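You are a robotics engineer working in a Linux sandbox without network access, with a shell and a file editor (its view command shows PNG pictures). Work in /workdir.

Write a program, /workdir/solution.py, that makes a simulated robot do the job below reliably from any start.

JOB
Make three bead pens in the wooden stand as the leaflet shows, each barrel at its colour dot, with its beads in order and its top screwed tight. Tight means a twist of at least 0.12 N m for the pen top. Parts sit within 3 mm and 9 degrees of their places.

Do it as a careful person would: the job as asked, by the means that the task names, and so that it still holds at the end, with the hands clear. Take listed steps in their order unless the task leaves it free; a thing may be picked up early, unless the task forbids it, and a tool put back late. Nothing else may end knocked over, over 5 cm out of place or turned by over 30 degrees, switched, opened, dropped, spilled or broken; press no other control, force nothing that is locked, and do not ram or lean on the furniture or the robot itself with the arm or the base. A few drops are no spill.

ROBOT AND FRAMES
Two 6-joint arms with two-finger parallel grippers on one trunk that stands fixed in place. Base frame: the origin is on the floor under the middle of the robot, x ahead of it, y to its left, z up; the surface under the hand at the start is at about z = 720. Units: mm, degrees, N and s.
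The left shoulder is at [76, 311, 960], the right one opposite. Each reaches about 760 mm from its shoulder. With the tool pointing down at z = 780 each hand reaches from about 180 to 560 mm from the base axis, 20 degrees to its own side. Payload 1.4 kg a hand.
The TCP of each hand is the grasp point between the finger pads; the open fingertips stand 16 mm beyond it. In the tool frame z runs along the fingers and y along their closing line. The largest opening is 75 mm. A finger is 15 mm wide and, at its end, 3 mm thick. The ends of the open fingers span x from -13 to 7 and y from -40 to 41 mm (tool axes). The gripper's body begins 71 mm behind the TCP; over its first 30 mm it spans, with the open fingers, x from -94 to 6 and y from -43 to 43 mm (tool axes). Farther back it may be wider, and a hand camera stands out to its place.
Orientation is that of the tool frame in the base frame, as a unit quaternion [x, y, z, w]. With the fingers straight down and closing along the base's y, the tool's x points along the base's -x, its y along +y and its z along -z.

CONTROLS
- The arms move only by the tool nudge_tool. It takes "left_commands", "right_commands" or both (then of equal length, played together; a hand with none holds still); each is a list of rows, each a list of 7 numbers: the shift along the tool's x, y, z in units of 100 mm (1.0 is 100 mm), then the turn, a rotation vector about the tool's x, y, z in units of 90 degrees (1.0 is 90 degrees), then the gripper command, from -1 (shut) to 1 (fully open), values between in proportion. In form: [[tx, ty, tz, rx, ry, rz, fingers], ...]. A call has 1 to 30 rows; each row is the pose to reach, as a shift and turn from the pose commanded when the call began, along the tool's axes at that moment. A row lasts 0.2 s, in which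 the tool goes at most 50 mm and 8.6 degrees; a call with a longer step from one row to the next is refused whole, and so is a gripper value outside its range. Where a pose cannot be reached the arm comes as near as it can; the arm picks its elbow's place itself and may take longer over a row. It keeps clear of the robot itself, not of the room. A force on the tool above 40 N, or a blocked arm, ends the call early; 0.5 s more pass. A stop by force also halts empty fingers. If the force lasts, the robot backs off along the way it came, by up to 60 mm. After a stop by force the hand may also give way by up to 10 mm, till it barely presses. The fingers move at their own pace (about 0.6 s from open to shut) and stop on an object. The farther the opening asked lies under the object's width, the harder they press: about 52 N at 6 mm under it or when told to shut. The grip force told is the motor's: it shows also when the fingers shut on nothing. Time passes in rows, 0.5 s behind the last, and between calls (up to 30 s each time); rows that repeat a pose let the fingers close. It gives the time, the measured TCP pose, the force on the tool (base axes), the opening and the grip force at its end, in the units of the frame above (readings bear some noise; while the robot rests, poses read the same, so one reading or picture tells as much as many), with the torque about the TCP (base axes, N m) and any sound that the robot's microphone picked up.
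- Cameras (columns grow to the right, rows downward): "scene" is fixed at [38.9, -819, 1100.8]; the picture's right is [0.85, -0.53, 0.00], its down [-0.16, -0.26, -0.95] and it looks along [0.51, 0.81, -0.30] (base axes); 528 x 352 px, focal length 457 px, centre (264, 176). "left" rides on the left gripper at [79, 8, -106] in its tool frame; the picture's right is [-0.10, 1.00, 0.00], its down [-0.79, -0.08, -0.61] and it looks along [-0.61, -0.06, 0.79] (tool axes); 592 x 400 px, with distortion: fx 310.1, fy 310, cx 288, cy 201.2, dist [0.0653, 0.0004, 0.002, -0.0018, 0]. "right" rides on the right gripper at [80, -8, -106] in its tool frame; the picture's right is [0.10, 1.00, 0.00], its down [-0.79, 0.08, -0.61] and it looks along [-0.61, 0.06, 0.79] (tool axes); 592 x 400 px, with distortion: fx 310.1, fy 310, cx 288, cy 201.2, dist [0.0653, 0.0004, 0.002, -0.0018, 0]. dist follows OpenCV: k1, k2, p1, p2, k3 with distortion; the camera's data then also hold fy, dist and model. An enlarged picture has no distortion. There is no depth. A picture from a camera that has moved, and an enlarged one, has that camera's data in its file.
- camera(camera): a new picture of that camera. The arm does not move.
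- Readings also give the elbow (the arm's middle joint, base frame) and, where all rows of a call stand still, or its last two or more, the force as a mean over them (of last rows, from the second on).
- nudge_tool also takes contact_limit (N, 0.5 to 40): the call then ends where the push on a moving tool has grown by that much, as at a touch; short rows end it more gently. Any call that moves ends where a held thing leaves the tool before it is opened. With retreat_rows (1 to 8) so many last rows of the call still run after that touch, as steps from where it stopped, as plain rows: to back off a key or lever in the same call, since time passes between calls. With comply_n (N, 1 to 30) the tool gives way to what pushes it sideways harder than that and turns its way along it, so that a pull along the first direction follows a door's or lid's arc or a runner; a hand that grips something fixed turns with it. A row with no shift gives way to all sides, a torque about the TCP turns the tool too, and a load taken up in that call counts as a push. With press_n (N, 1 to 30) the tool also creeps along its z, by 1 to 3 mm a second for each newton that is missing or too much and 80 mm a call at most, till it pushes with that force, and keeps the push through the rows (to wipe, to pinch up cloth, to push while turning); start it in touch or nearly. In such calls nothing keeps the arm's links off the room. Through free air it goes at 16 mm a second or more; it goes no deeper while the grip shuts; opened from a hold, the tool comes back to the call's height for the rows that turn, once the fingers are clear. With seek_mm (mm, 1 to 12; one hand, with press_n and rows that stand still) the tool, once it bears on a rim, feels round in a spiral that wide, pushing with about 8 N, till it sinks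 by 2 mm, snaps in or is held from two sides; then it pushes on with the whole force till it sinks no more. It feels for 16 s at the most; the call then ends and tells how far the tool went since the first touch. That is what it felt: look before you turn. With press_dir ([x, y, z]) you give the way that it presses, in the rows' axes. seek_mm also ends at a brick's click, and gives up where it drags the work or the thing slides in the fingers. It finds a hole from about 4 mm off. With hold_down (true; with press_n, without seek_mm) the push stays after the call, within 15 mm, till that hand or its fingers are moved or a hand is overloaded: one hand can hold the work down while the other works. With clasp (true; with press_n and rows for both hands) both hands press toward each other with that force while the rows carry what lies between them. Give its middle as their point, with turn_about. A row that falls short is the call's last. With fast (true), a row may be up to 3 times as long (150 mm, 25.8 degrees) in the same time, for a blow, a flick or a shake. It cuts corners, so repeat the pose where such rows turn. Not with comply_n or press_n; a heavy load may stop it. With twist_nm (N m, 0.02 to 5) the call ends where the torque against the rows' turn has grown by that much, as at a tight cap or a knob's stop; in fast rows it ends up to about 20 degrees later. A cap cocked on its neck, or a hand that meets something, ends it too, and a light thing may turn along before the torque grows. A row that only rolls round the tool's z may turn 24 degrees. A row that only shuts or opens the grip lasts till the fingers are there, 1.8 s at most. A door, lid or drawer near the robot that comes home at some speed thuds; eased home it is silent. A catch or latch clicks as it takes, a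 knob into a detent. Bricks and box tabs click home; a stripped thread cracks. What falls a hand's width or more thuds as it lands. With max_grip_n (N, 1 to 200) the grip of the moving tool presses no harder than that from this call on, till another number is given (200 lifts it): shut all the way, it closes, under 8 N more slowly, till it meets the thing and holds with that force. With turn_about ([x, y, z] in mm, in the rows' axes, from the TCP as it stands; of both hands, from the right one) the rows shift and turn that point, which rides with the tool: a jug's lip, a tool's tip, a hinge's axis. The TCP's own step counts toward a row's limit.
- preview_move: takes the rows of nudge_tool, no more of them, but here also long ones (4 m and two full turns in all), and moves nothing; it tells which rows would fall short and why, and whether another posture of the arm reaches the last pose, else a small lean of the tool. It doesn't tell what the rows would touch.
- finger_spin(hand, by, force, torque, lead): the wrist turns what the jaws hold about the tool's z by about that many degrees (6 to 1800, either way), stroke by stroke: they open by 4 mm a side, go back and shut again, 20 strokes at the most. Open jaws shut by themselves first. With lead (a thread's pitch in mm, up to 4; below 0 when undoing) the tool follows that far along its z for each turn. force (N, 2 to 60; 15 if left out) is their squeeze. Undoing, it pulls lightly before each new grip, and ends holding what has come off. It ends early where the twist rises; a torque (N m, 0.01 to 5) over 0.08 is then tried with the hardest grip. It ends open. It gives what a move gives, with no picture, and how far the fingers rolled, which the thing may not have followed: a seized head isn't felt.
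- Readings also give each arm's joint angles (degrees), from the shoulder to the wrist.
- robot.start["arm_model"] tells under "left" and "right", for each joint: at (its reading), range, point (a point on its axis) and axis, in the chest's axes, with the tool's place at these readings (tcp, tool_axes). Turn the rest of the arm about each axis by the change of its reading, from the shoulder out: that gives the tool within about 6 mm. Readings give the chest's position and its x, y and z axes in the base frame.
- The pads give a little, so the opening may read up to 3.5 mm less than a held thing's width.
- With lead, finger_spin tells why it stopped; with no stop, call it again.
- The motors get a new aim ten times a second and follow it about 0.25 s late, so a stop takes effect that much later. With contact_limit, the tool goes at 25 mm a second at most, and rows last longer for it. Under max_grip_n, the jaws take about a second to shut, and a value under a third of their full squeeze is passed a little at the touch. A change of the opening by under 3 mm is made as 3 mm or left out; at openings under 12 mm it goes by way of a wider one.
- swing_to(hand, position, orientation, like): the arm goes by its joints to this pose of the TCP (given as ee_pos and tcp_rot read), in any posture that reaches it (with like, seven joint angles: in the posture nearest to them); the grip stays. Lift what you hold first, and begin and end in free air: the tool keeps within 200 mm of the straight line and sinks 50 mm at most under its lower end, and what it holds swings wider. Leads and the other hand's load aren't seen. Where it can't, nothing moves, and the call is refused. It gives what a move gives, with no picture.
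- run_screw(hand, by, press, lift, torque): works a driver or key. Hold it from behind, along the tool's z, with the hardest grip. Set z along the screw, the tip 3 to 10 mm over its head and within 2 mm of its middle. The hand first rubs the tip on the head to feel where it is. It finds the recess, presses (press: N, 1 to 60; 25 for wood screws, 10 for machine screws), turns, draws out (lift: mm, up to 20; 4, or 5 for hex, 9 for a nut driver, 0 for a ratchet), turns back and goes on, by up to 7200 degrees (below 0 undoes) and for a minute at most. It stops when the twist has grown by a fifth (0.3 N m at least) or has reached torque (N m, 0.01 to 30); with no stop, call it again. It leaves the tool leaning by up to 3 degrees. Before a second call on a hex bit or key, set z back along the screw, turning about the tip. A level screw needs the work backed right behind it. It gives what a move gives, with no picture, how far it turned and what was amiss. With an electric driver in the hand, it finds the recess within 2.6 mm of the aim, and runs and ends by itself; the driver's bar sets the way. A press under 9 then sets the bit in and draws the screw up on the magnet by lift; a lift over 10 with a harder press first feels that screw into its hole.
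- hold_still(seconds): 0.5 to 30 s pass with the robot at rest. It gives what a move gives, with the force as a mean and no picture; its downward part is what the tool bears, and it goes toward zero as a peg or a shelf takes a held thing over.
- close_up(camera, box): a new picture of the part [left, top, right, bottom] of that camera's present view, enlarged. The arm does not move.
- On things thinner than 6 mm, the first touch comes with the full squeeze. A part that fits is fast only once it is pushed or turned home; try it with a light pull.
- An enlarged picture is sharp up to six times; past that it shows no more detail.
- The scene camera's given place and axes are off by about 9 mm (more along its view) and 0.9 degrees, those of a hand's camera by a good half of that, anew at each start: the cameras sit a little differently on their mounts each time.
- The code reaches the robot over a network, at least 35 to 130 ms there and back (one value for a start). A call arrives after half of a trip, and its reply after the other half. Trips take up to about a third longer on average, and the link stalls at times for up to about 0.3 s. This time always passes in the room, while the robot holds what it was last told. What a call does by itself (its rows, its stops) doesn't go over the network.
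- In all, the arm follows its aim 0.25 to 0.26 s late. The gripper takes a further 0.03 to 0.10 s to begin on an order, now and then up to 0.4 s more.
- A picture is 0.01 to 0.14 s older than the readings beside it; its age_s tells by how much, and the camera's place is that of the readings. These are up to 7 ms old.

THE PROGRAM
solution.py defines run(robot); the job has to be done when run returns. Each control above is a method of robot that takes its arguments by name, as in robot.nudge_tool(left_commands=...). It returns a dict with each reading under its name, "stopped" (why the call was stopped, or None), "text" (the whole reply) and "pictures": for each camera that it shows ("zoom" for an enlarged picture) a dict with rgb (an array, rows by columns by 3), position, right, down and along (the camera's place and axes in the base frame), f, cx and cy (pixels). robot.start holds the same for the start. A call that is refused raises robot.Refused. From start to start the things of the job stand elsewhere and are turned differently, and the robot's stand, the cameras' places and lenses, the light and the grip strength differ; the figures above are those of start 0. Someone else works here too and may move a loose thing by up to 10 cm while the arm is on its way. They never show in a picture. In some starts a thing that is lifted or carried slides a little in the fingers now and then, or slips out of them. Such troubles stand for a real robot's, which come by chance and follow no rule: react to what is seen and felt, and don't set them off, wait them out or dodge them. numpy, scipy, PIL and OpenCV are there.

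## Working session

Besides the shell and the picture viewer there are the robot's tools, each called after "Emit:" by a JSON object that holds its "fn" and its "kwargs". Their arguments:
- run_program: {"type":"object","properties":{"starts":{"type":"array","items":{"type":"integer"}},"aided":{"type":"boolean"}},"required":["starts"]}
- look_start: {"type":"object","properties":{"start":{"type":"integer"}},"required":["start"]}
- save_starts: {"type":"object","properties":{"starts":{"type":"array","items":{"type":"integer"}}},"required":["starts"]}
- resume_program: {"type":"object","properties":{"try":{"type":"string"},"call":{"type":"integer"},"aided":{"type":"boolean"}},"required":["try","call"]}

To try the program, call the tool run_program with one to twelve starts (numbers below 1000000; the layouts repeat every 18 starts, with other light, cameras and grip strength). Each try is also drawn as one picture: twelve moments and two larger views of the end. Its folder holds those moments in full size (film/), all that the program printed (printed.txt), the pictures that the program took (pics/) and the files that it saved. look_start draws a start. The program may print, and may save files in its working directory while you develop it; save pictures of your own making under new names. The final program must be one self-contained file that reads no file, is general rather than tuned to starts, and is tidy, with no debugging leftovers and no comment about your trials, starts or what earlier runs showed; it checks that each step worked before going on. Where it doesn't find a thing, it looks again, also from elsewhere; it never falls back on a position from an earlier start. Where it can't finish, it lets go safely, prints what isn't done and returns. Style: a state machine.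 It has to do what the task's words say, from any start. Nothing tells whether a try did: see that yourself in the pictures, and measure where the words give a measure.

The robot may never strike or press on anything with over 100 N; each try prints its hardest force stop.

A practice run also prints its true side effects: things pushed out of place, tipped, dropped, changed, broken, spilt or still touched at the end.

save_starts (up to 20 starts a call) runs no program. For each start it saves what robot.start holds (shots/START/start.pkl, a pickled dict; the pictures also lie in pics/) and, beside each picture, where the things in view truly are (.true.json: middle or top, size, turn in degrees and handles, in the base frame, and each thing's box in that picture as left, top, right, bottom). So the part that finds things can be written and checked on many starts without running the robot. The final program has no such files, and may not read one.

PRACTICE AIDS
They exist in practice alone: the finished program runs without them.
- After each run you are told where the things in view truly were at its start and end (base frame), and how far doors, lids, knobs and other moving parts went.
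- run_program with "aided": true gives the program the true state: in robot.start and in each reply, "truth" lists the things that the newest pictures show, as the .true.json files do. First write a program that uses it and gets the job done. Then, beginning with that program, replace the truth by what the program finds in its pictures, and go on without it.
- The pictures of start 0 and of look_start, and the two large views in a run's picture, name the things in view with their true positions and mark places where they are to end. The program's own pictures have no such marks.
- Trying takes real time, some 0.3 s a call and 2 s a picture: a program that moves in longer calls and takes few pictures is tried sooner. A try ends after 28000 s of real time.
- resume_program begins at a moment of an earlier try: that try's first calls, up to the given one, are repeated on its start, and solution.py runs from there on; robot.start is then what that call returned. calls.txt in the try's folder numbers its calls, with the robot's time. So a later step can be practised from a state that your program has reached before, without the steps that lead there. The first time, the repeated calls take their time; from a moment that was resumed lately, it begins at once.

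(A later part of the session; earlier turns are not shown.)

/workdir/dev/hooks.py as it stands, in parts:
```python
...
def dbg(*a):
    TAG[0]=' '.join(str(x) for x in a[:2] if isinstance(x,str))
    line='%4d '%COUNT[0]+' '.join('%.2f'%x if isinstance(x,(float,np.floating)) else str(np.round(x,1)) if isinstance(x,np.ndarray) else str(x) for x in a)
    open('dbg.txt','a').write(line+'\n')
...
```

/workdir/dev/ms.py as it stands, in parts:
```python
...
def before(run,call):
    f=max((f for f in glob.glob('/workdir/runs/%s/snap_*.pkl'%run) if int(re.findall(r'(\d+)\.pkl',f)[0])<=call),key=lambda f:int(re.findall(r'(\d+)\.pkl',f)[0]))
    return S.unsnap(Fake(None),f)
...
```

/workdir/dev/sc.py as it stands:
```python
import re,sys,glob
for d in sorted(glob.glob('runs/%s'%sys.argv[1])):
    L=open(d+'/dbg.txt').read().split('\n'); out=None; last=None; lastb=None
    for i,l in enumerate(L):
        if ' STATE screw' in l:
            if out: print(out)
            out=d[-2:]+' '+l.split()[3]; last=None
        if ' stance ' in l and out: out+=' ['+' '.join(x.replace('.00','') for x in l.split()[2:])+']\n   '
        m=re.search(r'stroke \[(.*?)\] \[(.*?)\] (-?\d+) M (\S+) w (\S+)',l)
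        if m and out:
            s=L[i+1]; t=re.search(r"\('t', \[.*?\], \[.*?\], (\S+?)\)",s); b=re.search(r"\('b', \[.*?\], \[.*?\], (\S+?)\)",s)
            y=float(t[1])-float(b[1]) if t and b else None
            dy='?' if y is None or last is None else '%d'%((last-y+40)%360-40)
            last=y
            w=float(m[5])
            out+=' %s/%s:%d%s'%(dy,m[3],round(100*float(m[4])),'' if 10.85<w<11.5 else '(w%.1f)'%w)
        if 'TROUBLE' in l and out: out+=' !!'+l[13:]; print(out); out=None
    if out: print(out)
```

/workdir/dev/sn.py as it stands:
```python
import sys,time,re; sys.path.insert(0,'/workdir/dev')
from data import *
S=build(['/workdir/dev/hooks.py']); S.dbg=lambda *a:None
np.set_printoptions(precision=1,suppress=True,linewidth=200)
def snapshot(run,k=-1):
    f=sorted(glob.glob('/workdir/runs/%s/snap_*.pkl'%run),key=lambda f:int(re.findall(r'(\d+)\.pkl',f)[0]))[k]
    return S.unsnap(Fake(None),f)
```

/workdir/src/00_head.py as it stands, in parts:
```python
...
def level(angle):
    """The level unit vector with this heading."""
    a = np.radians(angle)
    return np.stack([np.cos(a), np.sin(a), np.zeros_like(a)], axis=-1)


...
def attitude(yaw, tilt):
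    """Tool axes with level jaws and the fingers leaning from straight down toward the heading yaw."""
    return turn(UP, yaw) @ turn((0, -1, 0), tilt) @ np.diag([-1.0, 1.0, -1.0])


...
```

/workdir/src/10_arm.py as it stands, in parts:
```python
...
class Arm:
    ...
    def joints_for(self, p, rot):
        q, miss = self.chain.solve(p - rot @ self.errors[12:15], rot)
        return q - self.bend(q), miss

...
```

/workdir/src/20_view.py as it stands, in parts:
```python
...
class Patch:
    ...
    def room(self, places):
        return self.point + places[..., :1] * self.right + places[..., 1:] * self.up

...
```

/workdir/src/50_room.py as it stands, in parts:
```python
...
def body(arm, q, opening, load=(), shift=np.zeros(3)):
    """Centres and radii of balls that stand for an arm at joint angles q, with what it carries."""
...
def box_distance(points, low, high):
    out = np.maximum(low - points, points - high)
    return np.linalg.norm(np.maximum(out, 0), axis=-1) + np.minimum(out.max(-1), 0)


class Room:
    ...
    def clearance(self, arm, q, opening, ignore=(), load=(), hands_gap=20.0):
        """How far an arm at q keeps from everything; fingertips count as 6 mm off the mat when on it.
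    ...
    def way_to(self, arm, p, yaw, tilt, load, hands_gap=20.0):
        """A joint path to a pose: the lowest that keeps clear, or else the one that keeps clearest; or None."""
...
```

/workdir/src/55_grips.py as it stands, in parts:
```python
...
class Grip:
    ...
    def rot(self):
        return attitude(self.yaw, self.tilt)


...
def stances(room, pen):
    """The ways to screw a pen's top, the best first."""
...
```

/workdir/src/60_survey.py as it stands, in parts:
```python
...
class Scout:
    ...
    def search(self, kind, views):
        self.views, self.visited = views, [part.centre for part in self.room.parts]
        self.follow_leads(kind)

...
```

```bash
cd /workdir; python3 dev/sc.py '040_*' | cut -c1-420
```

```text
00 pink [right -10 15 30 -60]
    ?/89:7(w21.3) ?/90:3(w21.3) ?/90:9(w21.3) ?/90:11 ?/90:5 ?/90:5 ?/90:6 ?/90:4 ?/90:8 ?/90:8 ?/90:4 ?/90:4 ?/90:5 ?/90:3 ?/90:5 ?/90:12 ?/90:3 ?/90:8 ?/90:13 ?/89:18 ?/89:21 ?/43:24 ?/43:24
00 teal [right 20 20 -20 -70]
    ?/51:5(w20.9) ?/50:6(w20.9) ?/51:4(w20.9) ?/50:10 ?/50:8 ?/50:8 ?/50:10 ?/50:10 ?/50:13 ?/50:5 ?/50:6 ?/50:11 ?/50:7 ?/50:9 ?/50:10 ?/50:12 ?/50:9 ?/50:7 ?/50:13 ?/50:9 ?/50:9 ?/50:9 ?/50:5 ?/50:9 ?/50:10 ?/50:6 ?/50:6 ?/50:10 ?/50:10 ?/50:12 ?/50:14 ?/50:24 ?/45:9 ?/44:29 ?/45:18 ?/45:23
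00 purple [right 50 40 -50 -90]
    ?/40:11(w21.3) ?/40:8(w21.3) ?/40:8(w21.3) ?/40:9 ?/40:8 ?/40:13 ?/40:8 ?/40:10 ?/40:12 ?/40:11 ?/40:11 ?/40:9 ?/40:8 ?/40:9 ?/40:12 ?/40:5 ?/40:7 ?/40:9 ?/40:6 ?/40:6 ?/40:14 ?/40:7 ?/40:13 ?/40:6 ?/40:8 ?/40:11 ?/40:12 ?/40:7 ?/40:10 ?/40:11 ?/40:13 ?/40:9 ?/40:7 ?/40:9 ?/40:10 ?/40:12 ?/40:9 ?/40:8 ?/40:16 ?/40:24 ?/40:26 ?/40:35
01 pink [left -90 35 100 10]
    ?/90:7(w21.4) ?/90:5(w21.4) ?/90:7(w21.4) ?/90:9 ?/90:9 ?/90:9 ?/90:4 ?/90:8 ?/90:6 ?/90:7 ?/90:9 ?/90:8 ?/91:10 ?/90:9 ?/90:5 ?/90:7 ?/90:6(w10.8) ?/90:11 ?/90:10 ?/90:19 ?/44:32 ?/45:15(w10.8) ?/45:20 ?/45:7 ?/45:23(w10.8) ?/45:27(w10.8) ?/45:25(w10.8)
01 teal [left 10 10 60 -20]
    !!no clear way for the left arm
01 teal [left 10 10 60 -30]
    !!no clear way for the left arm
01 teal [left 10 10 50 -20]
    !!no clear way for the left arm
01 teal [left 10 10 50 -20]
    !!no clear way for the left arm
01 teal [left 10 10 50 -10]
    !!no clear way for the left arm
01 teal [left 10 10 50 -10]
    !!no clear way for the left arm
01 teal [left -0 10 50 -20]
    !!no clear way for the left arm
01 teal [left -0 10 50 -20]
    !!no clear way for the left arm
01 teal [left 20 10 90 30]
    !!no clear way for the left arm
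01 teal [left 20 10 90 30]
    !!no clear way for the left arm
02 pink [right 0 20 -40 -100]
    ?/60:0(w20.5) ?/60:4(w20.5) ?/60:4(w20.5) ?/60:9 ?/60:6 ?/60:7 ?/60:5 ?/60:9 ?/60:8 ?/60:8 ?/60:9 ?/60:7 ?/60:4 ?/60:4 ?/60:7 ?/60:6 ?/60:9 ?/60:10 ?/60:7 ?/60:8 ?/60:3 ?/60:7 ?/60:5 ?/60:5 ?/60:6 ?/60:15 ?/59:17 ?/44:16 ?/44:20 ?/44:28
02 teal [left -30 60 100 70]
    ?/31:6(w21.1) ?/30:8(w21.1) ?/30:4(w21.1) ?/30:7 ?/30:10 ?/30:8 ?/30:8 ?/29:5 ?/31:7 ?/30:12 ?/30:9 ?/30:6 ?/29:11 ?/30:8 ?/29:5 ?/30:6 ?/29:8 ?/30:6 ?/30:8 ?/30:11 ?/29:11 ?/29:8 ?/29:6 ?/29:7 ?/30:8 ?/30:6 ?/29:10 ?/30:8 ?/29:7 ?/30:9 ?/29:3 ?/29:7 ?/29:10 ?/29:7 ?/29:5 ?/29:11 ?/29:4 ?/29:8 ?/29:9 ?/29:7 ?/29:6 ?/29:7 ?/29:8 ?/30:10 ?/29:13 ?/29:6 ?/29:9 ?/29:10 ?/29:10 ?/29:14 ?/29:18(w10.8) ?/29:22 ?/29:22 ?
02 purple [left 20 15 70 -20]
    ?/91:0(w21.3) 1/45:5(w21.3) 0/45:4(w21.3) ?/45:8 ?/45:8 44/45:6 45/45:7 45/44:5 44/44:5 44/45:5 ?/44:6 ?/44:9 ?/44:10 45/45:7 45/45:9 45/44:5 ?/44:6 ?/44:7 45/45:6 44/44:4 ?/45:5 ?/45:5 45/45:5 45/45:7 ?/44:6 ?/45:6 ?/45:5 ?/44:8 ?/44:2 ?/44:3 ?/44:7 44/44:6 45/44:5 44/45:7 ?/44:15 ?/44:21 ?/45:2 ?/44:5 38/44:9 ?/45:7 ?/45:7 ?/44:13 ?/44:9 ?/44:17 ?/44:19 ?/44:20 ?/44:19
03 pink [right 30 0 70 -20]
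    ?/90:4(w22.3) 0/90:1(w22.3) 0/90:0(w22.3) 90/89:5 90/89:3 89/89:7 90/89:7 91/90:4 89/90:5 91/89:7 90/90:3 90/90:9 90/89:6 90/90:4 90/90:6 90/90:3 90/90:6 90/89:8 90/89:15 43/44:18 25/44:17(w10.8) 35/44:25
03 teal [right 30 0 70 -20]
    ?/90:4(w21.1) 0/90:5(w21.1) 0/90:2(w21.1) 91/90:2 90/90:5 91/90:4 90/90:6 91/90:5 91/90:4 90/89:6 89/89:3 91/90:7 90/89:2 91/90:10 91/90:4 90/89:4 90/90:7 90/89:2 90/89:8 82/89:27 46/45:8 40/44:21 10/44:25 45/45:5 42/44:25
03 purple [right 70 5 60 -30]
    ?/90:4(w21.1) 0/90:2(w21.1) 0/90:5(w21.1) 90/90:3 90/90:5 90/90:1 90/90:9 90/90:4 90/89:4 89/90:7 90/89:5 90/90:5 90/90:9 90/90:7 90/90:3 90/89:6 91/90:7 90/90:7 90/90:5 76/89:6 65/90:9 91/89:6 90/90:9 90/90:7 9/89:21 0/44:20 0/44:22
06 pink [left -100 40 90 0]
    ?/90:7(w20.6) ?/90:9(w20.6) ?/90:4(w20.6) ?/90:10 ?/89:6 ?/90:7 ?/90:11 ?/90:7 ?/90:10 ?/90:10 ?/90:8 ?/90:9 ?/90:8 ?/90:8 ?/90:11 ?/90:9 ?/90:10 ?/90:9 ?/90:18 ?/89:22 ?/44:26 ?/46:15 ?/45:17 ?/46:17 ?/44:21 ?/45:25 ?/44:26
06 teal [left 10 10 70 -20]
    ?/90:5(w21.3) ?/90:7(w21.3) ?/90:5(w21.3) ?/90:6 ?/90:8 ?/90:4 ?/90:3(w10.7) ?/90:4 ?/90:6 ?/90:4 ?/90:6 ?/89:11(w10.7) ?/89:7 ?/89:8 ?/90:9 ?/90:5(w10.8) ?/89:5 ?/89:13 ?/89:15 ?/88:26 ?/43:30 ?/44:26
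06 purple [left -0 5 50 -40]
    ?/90:2(w21.1) 0/90:2(w21.1) ?/89:2(w21.1) ?/90:4 89/89:9 91/90:6 90/89:5 89/90:5 90/90:6 91/90:6 90/90:2 89/90:4 ?/90:1 ?/90:1 89/90:5 90/90:3 90/89:3 90/90:12 88/89:9 75/89:23 ?/44:24 ?/27:0(w0.0) !!the fingers did not stay on the top of the purple pen
06 purple [left -30 15 70 0]
    ?/70:7(w21.0) ?/70:0(w21.0) ?/70:6(w21.0) ?/45:20
07 pink [right 30 5 80 -10]
    ?/90:2(w21.5) ?/90:4(w21.5) ?/89:4(w21.5) ?/90:6 ?/89:6 ?/90:6 ?/90:6 ?/89:2 ?/90:7 ?/90:5 ?/90:5 ?/90:5 ?/90:6 ?/90:7 ?/90:4 ?/90:3 ?/90:9 ?/90:9 ?/89:11 ?/88:22 ?/43:27 ?/44:24
07 teal [right -10 10 30 -50]
    ?/80:5(w21.0) ?/80:2(w21.0) ?/80:5(w21.0) ?/80:7 ?/80:4 ?/80:8 ?/80:7 ?/80:10 ?/80:7 ?/80:2 ?/80:9 ?/80:6 ?/80:10 ?/80:7 ?/80:8 ?/80:6 ?/80:4 ?/80:7 ?/80:6 ?/80:9 ?/79:20 ?/44:20 ?/44:26 ?/44:21
07 purple [right 90 30 0 -90]
    ?/90:7(w21.2) -1/90:7(w21.2) 0/90:10(w21.2) 91/90:8 91/90:10 91/90:12 92/90:7 91/90:7 90/90:8 91/90:9 91/90:8 91/90:8 91/90:8 91/90:8 90/90:5 90/90:6 90/90:9 90/90:8 90/89:17 84/89:27 33/44:27 46/46:16 1/44:30 19/45:28
90 pink [left -100 45 80 0]
    ?/80:3(w21.4) ?/80:2(w21.4) ?/80:9(w21.4) ?/80:10 ?/80:9 ?/80:9 ?/80:12 ?/80:9 ?/80:11 ?/80:11 ?/80:12 ?/80:10 ?/80:12 ?/80:10 ?/80:13 ?/80:9 ?/80:15 ?/80:11 ?/80:9 ?/79:14 ?/80:18 ?/44:16 ?/45:18(w10.8) ?/44:27 ?/44:28 ?/45:29
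90 teal [left -30 20 80 10]
    ?/71:1(w21.1) 1/70:5(w21.1) 0/70:1(w21.1) 70/71:10 71/71:6 70/70:9 71/70:8 70/70:9 71/70:4 71/71:5 69/70:4 71/70:4 70/70:4 71/70:6 70/70:5 70/70:6 70/70:4 71/70:5 70/70:4 70/70:7 71/70:6 70/70:9 69/70:14 69/69:22 18/44:24 35/44:26
90 purple [left 10 10 50 -30]
    ?/80:5(w21.1) ?/80:3(w21.1) ?/80:2(w21.1) ?/80:6(w10.8) ?/80:6 ?/80:4(w10.8) ?/79:1 ?/80:5 ?/80:5 ?/80:9 ?/80:7 ?/80:5 ?/80:2 ?/80:4 ?/80:-4(w10.8) ?/80:4 ?/80:5 ?/80:2 ?/80:2 ?/80:6 ?/79:16 ?/44:24 ?/44:26 ?/44:15 ?/44:20(w10.8)
92 pink [left 20 15 80 -10]
    !!the right hand has no room to turn
92 pink [left 20 15 80 -10]
    !!the right hand has no room to turn
92 pink [left -70 35 120 30]
    ?/89:2(w20.7) -1/89:5(w20.7) 0/90:8(w20.7) 89/90:7 89/90:7 89/90:5 90/90:7 90/90:7(w10.8) 90/90:9(w10.8) 89/90:5 89/90:7 91/90:8(w10.8) 89/90:2 90/90:9(w10.8) 89/90:9 91/90:8(w10.8) 90/90:6 90/89:3(w10.8) 88/89:10 85/89:20 37/45:20 37/45:28 3/45:24
92 teal [left 10 10 60 -30]
    ?/90:10(w21.2) ?/90:7(w21.2) ?/90:4(w21.2) ?/90:9 ?/90:3 90/90:6 90/90:6 90/90:6 90/90:4 89/89:8 90/90:3 ?/90:7 ?/90:6 90/90:5 90/89:6 90/89:7 90/89:8 89/89:7 88/89:20 32/44:19 29/44:21 32/44:20 3/44:27 1/44:26
92 purple [left -0 0 20 -70]
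    ?/90:4(w21.2) 0/90:4(w21.2) 0/90:7(w21.2) 90/90:6(w10.8) 90/89:5(w10.8) 89/90:5(w10.8) 90/89:6 89/89:6 90/90:4 90/90:4 90/89:9 90/89:4 89/89:7 90/90:4 90/89:5 89/89:7 90/89:6 90/90:5 89/89:15 80/89:20 36/44:28 1/44:26
93 pink [right 0 5 40 -50]
    !!no clear way for the right arm
93 pink [right 0 5 40 -50]
    !!no clear way for the right arm
93 pink [left 10 5 60 -30]
    !!no clear way for the left arm
93 pink [left 10 5 60 -30]
    !!no clear way for the left arm
93 pink [left -0 5 50 -40]
    ?/90:3(w21.2) ?/90:0(w21.2) ?/89:1(w21.2) ?/89:3 ?/90:7 ?/90:5 ?/90:4 ?/89:4 ?/89:6 ?/89:4 ?/90:5 ?/90:7 ?/90:5 ?/90:9 ?/90:4 ?/89:6 ?/90:7 ?/90:11 ?/89:11 ?/89:21 ?/43:27 ?/44:26
93 teal [left -0 0 50 -40]
    !!no clear way for the left arm
93 teal [left -0 0 50 -40]
    !!no clear way for the left arm
93 teal [left 20 0 60 -30]
    ?/48:1(w21.1) 1/45:4(w21.1) -1/45:2(w21.1) 46/45:6 45/45:5 44/45:7 45/45:9 45/45:6 44/44:10 45/45:5 46/45:8 44/45:6 45/45:7 44/45:5 45/45:2 45/45:9 45/45:6 45/45:0 45/45:6 45/45:5 45/45:3 46/45:5 45/45:6 44/45:3 45/45:6 45/45:3 45/45:2 45/45:3 45/45:5 45/45:4 45/45:5 45/45:5 44/44:8 44/44:12 44/44:15 41/44:19 39/43:23 38/44:27
93 purple [left -0 0 50 -40]
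    !!no clear way for the left arm
93 purple [left -0 0 50 -40]
    !!no clear way for the left arm
95 pink [right 0 5 10 -80]
    ?/89:4(w21.2) ?/89:1(w21.2) ?/89:2(w21.2) ?/89:6(w10.8) ?/89:5(w10.8) ?/89:4(w10.8) ?/90:7(w10.8) ?/90:3(w10.8) ?/89:3(w10.8) ?/90:10(w10.8) ?/90:2(w10.8) ?/89:6(w10.8) ?/89:2(w10.8) ?/90:4(w10.8) ?/89:3(w10.8) ?/90:6(w10.8) ?/89:2(w10.8) ?/89:6(w10.8) ?/89:12 ?/89:15 ?/44:22(w10.8) ?/44:28 ?/44:31
95 teal [right 20 15 -10 -100]
    ?/91:6(w21.2) 0/91:8(w21.2) 0/91:6(w21.2) 91/91:8(w10.8) 91/91:5(w10.8) 91/91:6 90/90:6 91/91:6 90/91:3 91/91:5 90/91:2 91/90:5 90/90:9 90/90:6 90/91:6 88/91:2 89/90:6 90/89:9 89/89:17 80/89:23(w10.6) 34/44:34 23/45:24
95 purple [right 90 35 -10 -100]
    ?/90:5(w21.0) ?/90:5(w21.0) ?/90:6(w21.0) ?/91:6(w10.8) ?/90:9(w10.8) ?/90:8(w10.8) ?/90:6(w10.8) ?/91:12(w10.8) ?/90:9(w10.8) ?/90:11(w10.8) ?/90:9(w10.8) ?/90:11(w10.8) ?/90:9(w10.8) ?/91:7(w10.8) ?/90:8(w10.8) ?/90:7(w10.8) ?/90:7(w10.8) ?/90:11(w10.8) ?/90:20(w10.8) ?/45:26(w10.8) ?/44:29(w10.8) ?/44:32
96 pink [left -80 40 90 10]
    ?/80:7(w21.2) ?/79:9(w21.2) ?/80:7(w21.2) ?/79:10 ?/80:10 ?/80:13 ?/79:13 ?/80:10 ?/80:12 ?/79:13 ?/80:11 ?/80:10 ?/80:8 ?/80:8 ?/80:11(w10.8) ?/80:8 ?/80:12 ?/80:12 ?/80:9 ?/80:10 ?/80:11 ?/79:21 ?/45:25 ?/45:27 ?/45:28
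96 teal [left -30 25 90 0]
    ?/91:5(w21.2) 1/90:6(w21.2) 0/90:6(w21.2) 90/90:8 90/90:8 90/90:8 90/90:11(w10.8) 90/90:9(w10.8) 90/90:9(w10.8) 90/90:7(w10.8) 90/90:8 90/90:9 91/90:7 90/90:5 90/90:7 91/90:8 91/90:10 90/90:12 87/89:14 86/89:31 35/45:35 3/44:31
96 purple [right 80 20 0 -90]
    ?/90:6(w21.2) ?/90:2(w21.2) ?/90:4(w21.2) ?/90:8 ?/90:4 ?/90:8 ?/90:7 ?/90:5(w10.8) ?/90:11(w10.8) ?/90:9(w10.8) ?/90:10(w10.8) ?/90:9(w10.8) ?/90:5(w10.8) ?/90:12(w10.8) ?/90:11(w10.8) ?/90:6 ?/90:6 ?/90:9(w10.8) ?/90:17(w10.8) ?/45:21 ?/44:27 ?/44:31
97 pink [left -80 35 90 0]
    ?/90:3(w20.5) ?/90:4(w20.5) ?/90:5(w20.5) ?/90:9 ?/90:5 ?/90:7 ?/90:8 ?/90:6 ?/90:10 ?/90:9 ?/90:9 ?/90:3 ?/91:4 ?/90:6 ?/90:9 ?/91:7 ?/91:9 ?/90:5 ?/90:13 ?/89:20 ?/45:26 ?/45:25
97 teal [left -30 15 90 0]
    ?/91:5(w21.1) 0/90:2(w21.1) 0/91:1(w21.1) 91/90:4 91/90:7 91/90:4 91/90:7 91/90:6 91/90:7 90/90:3 91/90:10 90/90:8 90/90:1 91/90:7 91/90:11 90/90:7 89/90:7 90/90:12 89/89:19 42/44:20 38/44:28
97 purple [left -10 5 20 -70]
    ?/90:8(w21.1) 0/90:3(w21.1) 0/90:7(w21.1) 89/90:5 89/90:3 90/90:7 90/90:7 90/90:4 89/89:1 90/89:8 89/90:4 90/90:2 90/89:3 89/89:3 89/90:7 90/90:6 89/89:6 90/89:4 88/89:13 86/88:23 38/44:31 3/44:26
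```

```bash
cd /workdir/dev; cat > t2.py <<'E'
from ms import *
for run,n,k in (('040_start93',974,0),('040_start101',1396,1)):
    j=before(run,n); pen=j.room.pens[k]; ch=S.stances(j.room,pen)
    for a in j.arms: a.q=a.joints_for(np.array([255,410*a.sign,960.]),S.attitude(20*a.sign,5))[0]; a.width=a.opening=30
    for st in ch[:24:3]:
        arm=st.holder; rot=S.attitude(st.yaw,S.HOLD_TILT); out=[]
        for back,up in ((0,0),(12,3),(24,6),(24,30),(24,60),(0,100)):
            p=pen.waist+up*S.UP-back*S.level(st.yaw)-rot@S.HOLD_POINT; q,miss=arm.joints_for(p,rot)
            c,r=S.body(arm,q,30); pl=S.box_distance(c,*S.PLATE)-r
            out.append('%.0f/%.0f(%d)m%.0f'%(j.room.clearance(arm,q,30),pl.min(),pl.argmin()-len(r),miss))
        p=pen.waist+6*S.UP-24*S.level(st.yaw)-rot@S.HOLD_POINT
        print(arm.side,st.yaw,st.tilt,st.first,st.last,out,j.room.way_to(arm,p,st.yaw,S.HOLD_TILT,()) is not None)
E
python3 t2.py
```

```text
right 0.0 5.0 40.0 -50.0 ['8/30(-31)m0', '11/22(-31)m0', '4/15(-31)m0', '2/13(-26)m0', '-2/9(-16)m0', '6/33(-16)m0'] False
left 10.0 5.0 60.0 -30.0 ['8/34(-3)m0', '11/25(-31)m0', '7/18(-31)m0', '7/18(-26)m0', '1/12(-14)m0', '6/36(-14)m0'] False
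left -0.0 5.0 50.0 -40.0 ['8/32(-31)m0', '11/23(-31)m0', '5/16(-31)m0', '4/15(-26)m0', '0/11(-14)m0', '6/35(-14)m0'] False
right -10.0 5.0 20.0 -60.0 ['8/31(-1)m0', '11/23(-31)m0', '6/17(-31)m0', '5/16(-26)m0', '-1/10(-16)m0', '6/34(-16)m0'] False
left -0.0 5.0 40.0 -40.0 ['8/32(-31)m0', '11/23(-31)m0', '5/16(-31)m0', '4/15(-26)m0', '0/11(-14)m0', '6/35(-14)m0'] False
right 10.0 0.0 60.0 -10.0 ['8/25(-5)m0', '11/24(-31)m0', '6/17(-31)m0', '4/15(-26)m0', '-1/10(-14)m0', '6/34(-14)m0'] False
left 20.0 5.0 110.0 30.0 ['8/37(-3)m0', '11/28(-3)m0', '8/19(-3)m0', '14/27(-26)m0', '8/19(-14)m0', '6/42(-14)m0'] True
left -0.0 5.0 30.0 -40.0 ['8/32(-31)m0', '11/23(-31)m0', '5/16(-31)m0', '4/15(-26)m0', '0/11(-14)m0', '6/35(-14)m0'] False
left 10.0 10.0 60.0 -20.0 ['8/36(-31)m0', '11/27(-31)m0', '9/20(-31)m0', '6/17(-26)m0', '-1/10(-14)m0', '6/35(-14)m0'] False
left 10.0 10.0 50.0 -20.0 ['8/36(-31)m0', '11/27(-31)m0', '9/20(-31)m0', '6/17(-26)m0', '-1/10(-14)m0', '6/35(-14)m0'] False
left 10.0 10.0 50.0 -10.0 ['8/36(-31)m0', '11/27(-31)m0', '9/20(-31)m0', '6/17(-26)m0', '-1/10(-14)m0', '6/35(-14)m0'] False
left -0.0 10.0 40.0 -30.0 ['8/29(-5)m0', '11/25(-31)m0', '8/19(-31)m0', '3/14(-26)m0', '-1/10(-16)m0', '6/35(-16)m0'] False
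right 0.0 0.0 20.0 -20.0 ['8/39(-1)m0', '11/31(-31)m0', '12/23(-31)m0', '13/24(-26)m0', '8/19(-16)m0', '6/43(-16)m0'] True
left 30.0 15.0 120.0 60.0 ['8/47(-3)m0', '11/37(-3)m0', '14/28(-3)m0', '14/34(-14)m0', '14/28(-14)m0', '6/49(-14)m0'] True
left -0.0 10.0 30.0 -30.0 ['8/29(-5)m0', '11/25(-31)m0', '8/19(-31)m0', '3/14(-26)m0', '-1/10(-16)m0', '6/35(-16)m0'] False
left -10.0 15.0 100.0 20.0 ['8/20(-5)m0', '11/22(-5)m0', '10/21(-31)m0', '6/17(-26)m0', '-0/11(-16)m0', '6/35(-16)m0'] False
```

```bash
cd /workdir; for s in 92 100 106 107; do echo == $s; grep -E "grip top|low top|  miss|confirm.* top|TROUBLE|study top|  axis|set down|  down|grip [0-9]" runs/040_start$s/dbg.txt | awk '/grip top/{f=1} f' | cut -c1-130; done
```

```text
== 92
 865 grip top True right [292.4 -17.8 733.5] 50.54 20 20 0.00
 869 confirm by outline top 0.55 0.18
 869 confirm top 0.55 [-0.3 -0.2  0. ]
 876 low top 0.70 [ 0.6 -0.2] 0.33
 876   miss [-2.5 -1.3  0. ]
 877 grip 11.50 22.10
 910 grip top True left [267.4 -60.4 733.3] -60.09 20 20 0.00
 914 confirm by outline top 0.55 0.23
 914 confirm top 0.55 [ 0.1 -3.6  0. ]
 922 low top 0.62 [0.4 0.3] 1.69
 922   miss [-1.5 -0.   0. ]
 923 grip 11.50 19.50
 933 TROUBLE the rod of the teal pen is not to be seen
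 943 TROUBLE the rod of the teal pen is not to be seen
 955 set down [478.4  -9.2 726. ] -51.47 20 [-0.  0.  1.] [2.4 0.  6.7]
 961   down [-5.3  3.   0.6] [-4.9  3.8  4.3] 11.50
 968 study top [473.3  -6.4 733. ] 0.59
 972 study top [472.2  -7.1 733. ] 0.53
 975 study top [471.8  -2.9 733. ] 0.60
 975   axis [0.0, 0.0, 1.0] 0.64 0.00 [0.6 0.6]
 975 grip top True right [471.4  -4.2 732.3] 5.72 20 20 0.36
 978 confirm by outline top 0.62 0.18
 978 confirm top 0.62 [-0.   0.4  0. ]
 986 low top 0.24 [0.4 1.2] -1.64
 987 TROUBLE the top part did not come between the fingers
 991 study top [471.4  -4.2 733. ] 0.57
 995 study top [471.3  -5.2 733. ] 0.58
 998 study top [471.8  -3.9 733. ] 0.62
 998   axis [0.0, 0.0, 1.0] 0.67 0.00 [0.7 0.7]
 998 grip top True left [471.5  -3.9 732.8] -6.46 20 20 0.36
1002 confirm by outline top 0.64 0.14
1002 confirm top 0.64 [ 2.  -0.9  0. ]
1010 low top 0.23 [0.4 0.7] -1.04
1011 TROUBLE the top part did not come between the fingers
1015 study top [471.5  -3.9 733. ] 0.57
1019 study top [471.9  -5.7 733. ] 0.55
1022 study top [472.9  -4.8 733. ] 0.64
1022   axis [0.0, 0.0, 1.0] 0.65 0.00 [0.7 0.6]
1022 grip top True left [472.2  -4.6 733.2] -86.47 20 20 1.00
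1026 confirm by outline top 0.62 0.08
1026 confirm top 0.62 [ 0.  -0.3  0. ]
1036 low top 0.74 [-0.7  0.5] -1.91
1036   miss [ 0.9 -0.6  0. ]
1037 grip 11.30 21.00
1078 grip top False right [237.8  82.7 727.5] 15.09 -10 -5 67.34
1082 confirm by outline top 0.72 0.08
1082 confirm top 0.72 [-3.6 -2.   0. ]
1090 low top 0.72 [-1.2 -0.5] 3.00
1090   miss [-5.5 -2.7  0. ]
1097 low top 0.77 [-0.8  0.9] 0.95
1097   miss [2.9 1.4 0. ]
1104 low top 0.74 [-1.2 -0.1] 2.35
1104   miss [-0.5  0.8  0. ]
1105 grip 11.50 21.40
1107 set down [317.5 -13.3 726. ] 63.09 -5 [-0.5 -0.8 -0.1] [-0.6  0.   6.3]
1112   down [-4.9 -4.3  1. ] [-2.6 -2.7  4.7] 11.30
1118 study top [312.7 -17.4 733. ] 0.51
1121 study top [315.  -15.1 733. ] 0.57
1124 study top [314.  -14.9 733. ] 0.52
1124   axis [-0.5, -0.87, 0.0] 0.59 0.00 [0.4 0.4]
1124 grip top False left [314.2 -15.1 733.3] -120.00 -30 50.00 32.03
1129 confirm by outline top 0.62 0.17
1129 confirm top 0.62 [-2.8  0.   0. ]
1136 low top 0.72 [-0.4  0.5] 0.43
1136   miss [-0.6 -2.1  0. ]
1137 grip 11.50 21.50
1139 set down [ 342.7 -102.7  726. ] -54.93 50.00 [ 0.1 -0.1  1. ] [6.4 0.  5.3]
1145   down [-2.6  2.5 -1.2] [-1.   1.7  3.6] 11.50
1152 study top [ 340.3 -100.2  733. ] 0.54
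1155 study top [339.6 -98.9 733. ] 0.52
1159 study top [339.2 -98.6 733. ] 0.57
1159   axis [0.0, 0.0, 1.0] 0.61 0.00 [0.6 0.6]
1159 grip top True right [339.3 -98.6 732.8] 55.81 20 20 0.16
1162 confirm by outline top 0.59 0.14
1162 confirm top 0.59 [0.7 0.4 0. ]
1168 low top 0.72 [0.6 0.4] -0.05
1168   miss [-2.3  0.7  0. ]
1169 grip 11.50 21.40
1222 TROUBLE the right hand has no room to turn
1271 TROUBLE the right hand has no room to turn
== 100
 781 grip top True left [340.4  70.3 727.1] -39.32 20 20 0.00
 785 confirm by outline top 0.59 0.22
 785 confirm top 0.59 [0.3 0.7 0. ]
 793 low top 0.67 [-0.8  1.7] -1.87
 793   miss [2.1 0.3 0. ]
 794 grip 11.40 21.60
 827 grip top True left [398.5 170.6 733.1] -20.91 25 25 0.06
 831 confirm by outline top 0.59 0.10
 831 confirm top 0.59 [-1.1  1.1  0. ]
 838 low top 0.73 [-0.7  1.6] -2.61
 838   miss [1.2 0.6 0. ]
 839 grip 11.80 20.00
 865 grip top True left [338.7   3.5 727.4] -46.77 30 30 0.26
 869 confirm by outline top 0.60 0.21
 869 confirm top 0.60 [0.4 2.4 0. ]
 876 low top 0.67 [-0.3 -1.3] 0.89
 876   miss [-6.7  0.5  0. ]
 883 low top 0.69 [-0.1  0.7] -1.13
 883   miss [ 5.1 -0.5  0. ]
 889 low top 0.68 [-0.1 -1.1] 0.43
 889   miss [-5.3 -0.3  0. ]
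 897 low top 0.68 [0.  0.5] -1.19
 897   miss [ 4.6 -0.6  0. ]
 900 TROUBLE the top part did not come between the fingers
 903 study top [338.7   3.5 727. ] 0.56
 906 study top [339.1   4.3 727. ] 0.63
 909 study top [339.1   3.6 727. ] 0.63
 909   axis [0.0, 0.0, 1.0] 0.67 0.00 [0.7 0.7]
 909 grip top True right [338.8   3.9 727.3] 47.49 30 30 0.27
 913 confirm by outline top 0.74 0.10
 913 confirm top 0.74 [1.8 8.8 0. ]
 921 low top 0.75 [-0.6 -2. ] 3.00
 921   miss [-10.6   1.    0. ]
 933 low top 0.72 [-0.8  1. ] 0.09
 933   miss [ 9.6 -0.4  0. ]
 946 low top 0.74 [-0.1 -1.6] 2.85
 946   miss [-5.8 -1.2  0. ]
 955 low top 0.75 [0.1 1.1] -0.29
 955   miss [ 6.4 -0.2  0. ]
 968 TROUBLE the top part did not come between the fingers
 972 study top [338.8   3.9 727. ] 0.54
 975 study top [339.7   4.6 727. ] 0.64
 978 study top [339.    3.7 727. ] 0.60
 978   axis [0.0, 0.0, 1.0] 0.64 0.00 [0.6 0.6]
 978 grip top True left [338.8   3.9 727.3] 3.27 30 30 1.46
 981 confirm by outline top 0.58 0.18
 981 confirm top 0.58 [-1.3 -1.   0. ]
 987 low top 0.59 [0.6 0.4] 0.06
 987   miss [-1.9  1.5  0. ]
 988 grip 11.40 19.20
== 106
 730 grip top True right [ 416.4 -209.8  733.4] 14.19 25 25 0.07
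 734 confirm by outline top 0.63 0.06
 734 confirm top 0.63 [-2.9 -1.7  0. ]
 742 low top 0.77 [ 0.2 -0.2] -1.15
 742   miss [-2.8 -0.6  0. ]
 747 low top 0.74 [0.2 0.2] -1.18
 747   miss [ 0.1 -0.6  0. ]
 748 grip 11.70 19.10
 779 grip top True right [ 368.3 -123.4  733.1] 29.78 20 20 0.00
 783 confirm by outline top 0.65 0.07
 783 confirm top 0.65 [-0.9 -1.9  0. ]
 789 low top 0.68 [ 0.7 -0.4] 0.10
 789   miss [-3.8 -1.9  0. ]
 796 low top 0.65 [ 0.7 -0.7] -0.05
 796   miss [-1.4  0.4  0. ]
 797 grip 11.50 19.40
 834 grip top False right [331.7 -74.6 727.1] 19.65 15 15 65.18
 838 confirm by outline top 0.49 0.14
 838 confirm top 0.49 [0.9 0.3 0. ]
 845 low top 0.52 [-0.1 -1.5] 2.46
 845   miss [-7.  -2.3  0. ]
 854 low top 0.56 [-0.4  1.4] -0.80
 854   miss [7.2 1.6 0. ]
 859 low top 0.55 [-0.6 -0.7] 1.71
 859   miss [-3.7 -1.   0. ]
 867 low top 0.60 [-0.3  1.5] -1.30
 867   miss [ 5.2 -0.1  0. ]
 883 TROUBLE the top part did not come between the fingers
 886 study top [331.7 -74.6 727. ] 0.65
 889 study top [330.1 -73.7 727. ] 0.62
 892 study top [332.1 -74.2 727. ] 0.59
 892   axis [-0.94, -0.34, 0.0] 0.60 0.00 [0.4 0.4]
 892 grip top False right [331.7 -74.4 727.1] 20.00 50 -25.00 32.93
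 895 confirm by outline top 0.64 0.25
 895 confirm top 0.64 [7.4 5.1 0. ]
 901 low top 0.60 [-1.7 -2.2] 3.00
 901   miss [-15.6  -3.5   0. ]
 912 low top 0.55 [-0.9  3.7] -0.64
 912   miss [24.3  1.4  0. ]
 932 low top 0.52 [-2.3 -2.9] 3.00
 932   miss [-27.7  -0.7   0. ]
 942 low top 0.63 [-1.7  3.8] -0.99
 942   miss [25.5  1.1  0. ]
 947 TROUBLE the top part did not come between the fingers
 950 study top [331.7 -74.4 727. ] 0.55
 953 study top [330.3 -74.1 727. ] 0.56
 956 study top [331.8 -70.7 727. ] 0.52
 956   axis [-0.94, -0.34, 0.0] 0.63 0.00 [0.4 0.4]
 956 grip top False left [331.1 -73.1 727. ] 20.00 50 -25.00 33.06
 961 confirm by outline top 0.57 0.26
 961 confirm top 0.57 [ 0.9 -1.6  0. ]
 968 low top 0.62 [ 0.8 -0.6] 1.13
 968   miss [-3.3  0.8  0. ]
 978 low top 0.60 [ 0.6 -0.7] 0.86
 978   miss [-0.4  0.2  0. ]
 979 grip 11.50 23.00
 981 set down [369.2  15.1 726. ] -117.66 -25.00 [0.1 0.2 1. ] [-3.5  0.   7.6]
 988   down [-1.   7.1  0.2] [-3.   3.6  4.3] 11.50
 994 study top [368.4  21.9 733. ] 0.60
 997 study top [365.9  25.6 733. ] 0.59
1000 study top [362.3  27.4 733. ] 0.59
1000   axis [0.0, 0.0, 1.0] 0.65 0.00 [0.6 0.7]
1000 grip top True right [365.   25.7 733.1] 86.86 25 25 1.12
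1004 confirm by outline top 0.24 0.08
1004 TROUBLE the top part is not where it was
1008 study top [365.   25.7 733. ] None
1011 study top [365.   25.7 733. ] None
1021 study top [ 499.6 -246.6  733. ] None
1024 study top [ 499.6 -246.6  733. ] None
1027 study top [616.5 -79.3 733. ] None
1030 study top [616.5 -79.3 733. ] None
1033 study top [ 279.  -111.7  727. ] None
1036 study top [ 279.  -111.7  727. ] None
1039 study top [ 602.5 -357.2  733. ] None
1069 study top [421.9 -31.4 733. ] 0.64
1072 study top [422.2 -32.3 733. ] 0.57
1075 study top [423.5 -31.5 733. ] 0.56
1075   axis [0.0, 0.0, 1.0] 0.62 0.00 [0.6 0.6]
1075 grip top True right [423.  -31.5 732.1] 46.47 20 20 0.08
1078 confirm by outline top 0.64 0.06
1078 confirm top 0.64 [-0.9 -0.9  0. ]
1086 low top 0.66 [-1.1  0.9] -1.76
1086   miss [0.1 1.2 0. ]
1087 grip 11.50 22.30
1834 TROUBLE the fingers did not stay on the top of the purple pen
== 107
 760 grip top True left [376.7  21.7 733. ] -41.31 20 20 0.00
 764 confirm by outline top 0.62 0.13
 764 confirm top 0.62 [-0.9  1.   0. ]
 773 low top 0.74 [0.1 0.8] -1.28
 773   miss [ 0.2 -0.4  0. ]
 774 grip 11.20 21.00
 806 grip top True left [287.3  78.3 727. ] -44.30 20 20 0.03
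 810 confirm by outline top 0.63 0.26
 810 confirm top 0.63 [-0.8 -0.   0. ]
 817 low top 0.69 [ 0.5 -1.6] 2.15
 817   miss [-8.7 -0.5  0. ]
 824 low top 0.57 [0.4 2.6] -2.61
 824   miss [9.6 0.3 0. ]
 842 low top 0.66 [-0.  -1.9] 1.96
 842   miss [-11.    0.3   0. ]
 849 low top 0.59 [-0.1  2.8] -2.83
 849   miss [14.3  0.4  0. ]
 866 TROUBLE the top part did not come between the fingers
 869 study top [287.3  78.3 727. ] 0.58
 872 study top [286.4  78.5 727. ] 0.60
 875 study top [287.2  77.8 727. ] 0.59
 875   axis [0.0, 0.0, 1.0] 0.66 0.00 [0.7 0.6]
 875 grip top True right [287.   77.8 727. ] 59.02 25 25 0.25
 880 confirm by outline top 0.64 0.19
 880 confirm top 0.64 [ 0.6 -0.8  0. ]
 887 low top 0.72 [ 0.3 -0.4] -0.01
 887   miss [-4.  -0.3  0. ]
 894 low top 0.68 [0.3 1.3] -1.61
 894   miss [3.3 0.1 0. ]
 900 low top 0.73 [ 0.  -0.9] 0.95
 900   miss [-5.8  0.2  0. ]
 907 low top 0.70 [0.3 2.5] -2.78
 907   miss [8.6 0.2 0. ]
 921 TROUBLE the top part did not come between the fingers
 925 study top [287.   77.8 727. ] 0.58
 928 study top [286.6  78.9 727. ] 0.59
 931 study top [287.5  77.8 727. ] 0.63
 931   axis [0.0, 0.0, 1.0] 0.66 0.00 [0.7 0.6]
 931 grip top True left [333.2  45.1 732.4] -53.02 20 20 0.28
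 934 confirm by outline top 0.58 0.14
 934 confirm top 0.58 [ 0.2 -0.   0. ]
 950 low top 0.62 [-0.1  1.3] -1.03
 950   miss [-2.1 -0.8  0. ]
 951 grip 11.50 21.40
 979 grip top True right [287.3  78.1 726.9] 109.01 15 15 1.50
 983 confirm by outline top 0.62 0.15
 983 confirm top 0.62 [1.1 1.4 0. ]
 992 low top 0.64 [ 1.7 -0. ] -1.06
 992   miss [ 0.4 -0.5  0. ]
 993 grip 11.20 21.40
```

```bash
cd /workdir; python3 - <<'E'
import re,glob,numpy as np
rows=[]
for d in sorted(glob.glob('runs/040_*')):
    cur=None
    for l in open(d+'/dbg.txt'):
        m=re.search(r'grip (\w+) (True|False) (\w+) \[(.*?)\] (\S+) (\S+)',l)
        if m:
            p=np.array(m[4].split(),float); r=np.hypot(p[0]-76,p[1]-(311 if m[3]=='left' else -311)); cur=dict(run=d[-3:],n=int(l[:4]),kind=m[1],p=p,r=r,tilt=int(m[6]),miss=[],dz=[]); rows.append(cur)
        m=re.search(r'low \w+ (\S+) \[.*?\] (\S+)',l)
        if m and cur: cur['dz'].append(float(m[2])); cur['last']=int(l[:4])
        m=re.search(r'  miss \[(.*?)\]',l)
        if m and cur: cur['miss'].append(np.array(m[1].split(),float)[:2])
for c in sorted(rows,key=lambda c:c['r']):
    if c['miss'] and (c['r']<215 or len(c['miss'])>2): print(c['run'],c['n'],c['kind'],c['p'],int(c['r']),c['tilt'],c['last']-c['n'],[m.tolist() for m in c['miss']],c['dz'])
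for lo,hi in ((0,200),(200,260),(260,330),(330,600)):
    k=[c for c in rows if c['miss'] and lo<c['r']<hi and c['p'][2]>729]
    print(lo,hi,len(k),'first',np.sqrt(np.mean([c['miss'][0]**2 for c in k],0)),'tries',np.mean([len(c['miss']) for c in k]),'calls',np.mean([c['last']-c['n'] for c in k]))
E
```

```text
t93 251 blue [ 161.7 -225.9  727.4] 120 -35 13 [[-1.4, -0.2]] [1.77]
t93 634 green [ 186.  -407.4  727. ] 146 -30 10 [[-0.4, 0.3]] [1.74]
t92 397 pink [ 240.2 -279.5  726.7] 167 -15 10 [[0.2, 0.2]] [1.11]
101 433 pink [ 196.1 -187.1  727.2] 172 -20 10 [[0.5, 0.2]] [1.69]
103 858 top [205.5 188.1 726.9] 178 -15 19 [[3.4, 1.0], [0.4, -0.5]] [0.97, 0.9]
t96 585 green [ 254.1 -282.9  726.9] 180 -40 11 [[1.9, -0.7]] [3.0]
101 611 gold [259.2 378.6 730. ] 195 0 22 [[2.1, -0.2], [0.3, -0.1]] [-0.78, -0.67]
t93 538 gold [271.4 284.9 730. ] 197 5 15 [[2.1, 1.2], [0.5, 0.0]] [-1.59, -1.67]
t95 545 green [ 273.  -301.3  733. ] 197 5 20 [[2.6, -0.5], [-0.9, 0.6]] [-0.8, -0.93]
103 492 gold [272.8 282.6 730.2] 198 0 15 [[1.8, 0.4], [1.6, 0.3]] [-0.87, -0.9]
t97 543 green [ 273.4 -351.7  733. ] 201 10 11 [[-0.3, 0.0]] [-1.41]
t92 564 gold [289.6 321.7 730. ] 213 10 11 [[-0.3, -0.2]] [-1.29]
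t90 973 top [ 333.7 -147.9  727.6] 304 20 27 [[-4.8, -1.2], [5.6, 0.2], [-5.1, -0.9], [1.1, 0.7]] [0.2, -2.28, 0.48, -0.82]
107 806 top [287.3  78.3 727. ] 314 20 43 [[-8.7, -0.5], [9.6, 0.3], [-11.0, 0.3], [14.3, 0.4]] [2.15, -2.61, 1.96, -2.83]
106 834 top [331.7 -74.6 727.1] 348 15 33 [[-7.0, -2.3], [7.2, 1.6], [-3.7, -1.0], [5.2, -0.1]] [2.46, -0.8, 1.71, -1.3]
106 892 top [331.7 -74.4 727.1] 348 50 50 [[-15.6, -3.5], [24.3, 1.4], [-27.7, -0.7], [25.5, 1.1]] [3.0, -0.64, 3.0, -0.99]
100 865 top [338.7   3.5 727.4] 404 30 32 [[-6.7, 0.5], [5.1, -0.5], [-5.3, -0.3], [4.6, -0.6]] [0.89, -1.13, 0.43, -1.19]
100 909 top [338.8   3.9 727.3] 410 30 46 [[-10.6, 1.0], [9.6, -0.4], [-5.8, -1.2], [6.4, -0.2]] [3.0, 0.09, 2.85, -0.29]
t92 1078 top [237.8  82.7 727.5] 425 -10 26 [[-5.5, -2.7], [2.9, 1.4], [-0.5, 0.8]] [3.0, 0.95, 2.35]
107 875 top [287.   77.8 727. ] 442 25 32 [[-4.0, -0.3], [3.3, 0.1], [-5.8, 0.2], [8.6, 0.2]] [-0.01, -1.61, 0.95, -2.78]
102 961 top [327.1 120.9 727. ] 499 20 34 [[-5.7, 1.1], [2.9, -1.6], [-3.4, 0.4], [2.0, -0.0]] [3.0, 3.0, 3.0, 3.0]
t92 228 blue [ 287.6 -211.5  732.9] 563 20 71 [[-8.2, -1.2], [-7.1, 0.2], [-3.4, -0.4], [-3.7, 1.0]] [3.0, 3.0, 3.0, 3.0]
t92 786 black [325.4 281.3 730. ] 642 40 53 [[-5.0, 1.7], [-8.4, 0.3], [-1.0, -0.0]] [1.2, 1.49, 1.59]
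101 694 green [ 261.1 -323.2  733. ] 660 40 36 [[-4.4, 0.3], [-5.1, -1.3], [-1.6, -1.1]] [0.53, 0.32, 0.1]
t96 271 purple [297.8 315.1 733.1] 664 45 44 [[2.0, 3.2], [-6.3, -2.3], [4.7, 3.3], [-3.5, -0.3]] [-5.59, -5.3, -5.51, -6.22]
0 200 4 first [2.1691012  0.68738635] tries 2.0 calls 18.0
200 260 14 first [2.24085443 0.90672094] tries 1.3571428571428572 calls 12.785714285714286
260 330 26 first [1.81902341 0.6702468 ] tries 1.2307692307692308 calls 12.961538461538462
330 600 121 first [2.53986399 1.09819536] tries 1.3305785123966942 calls 15.181818181818182
```

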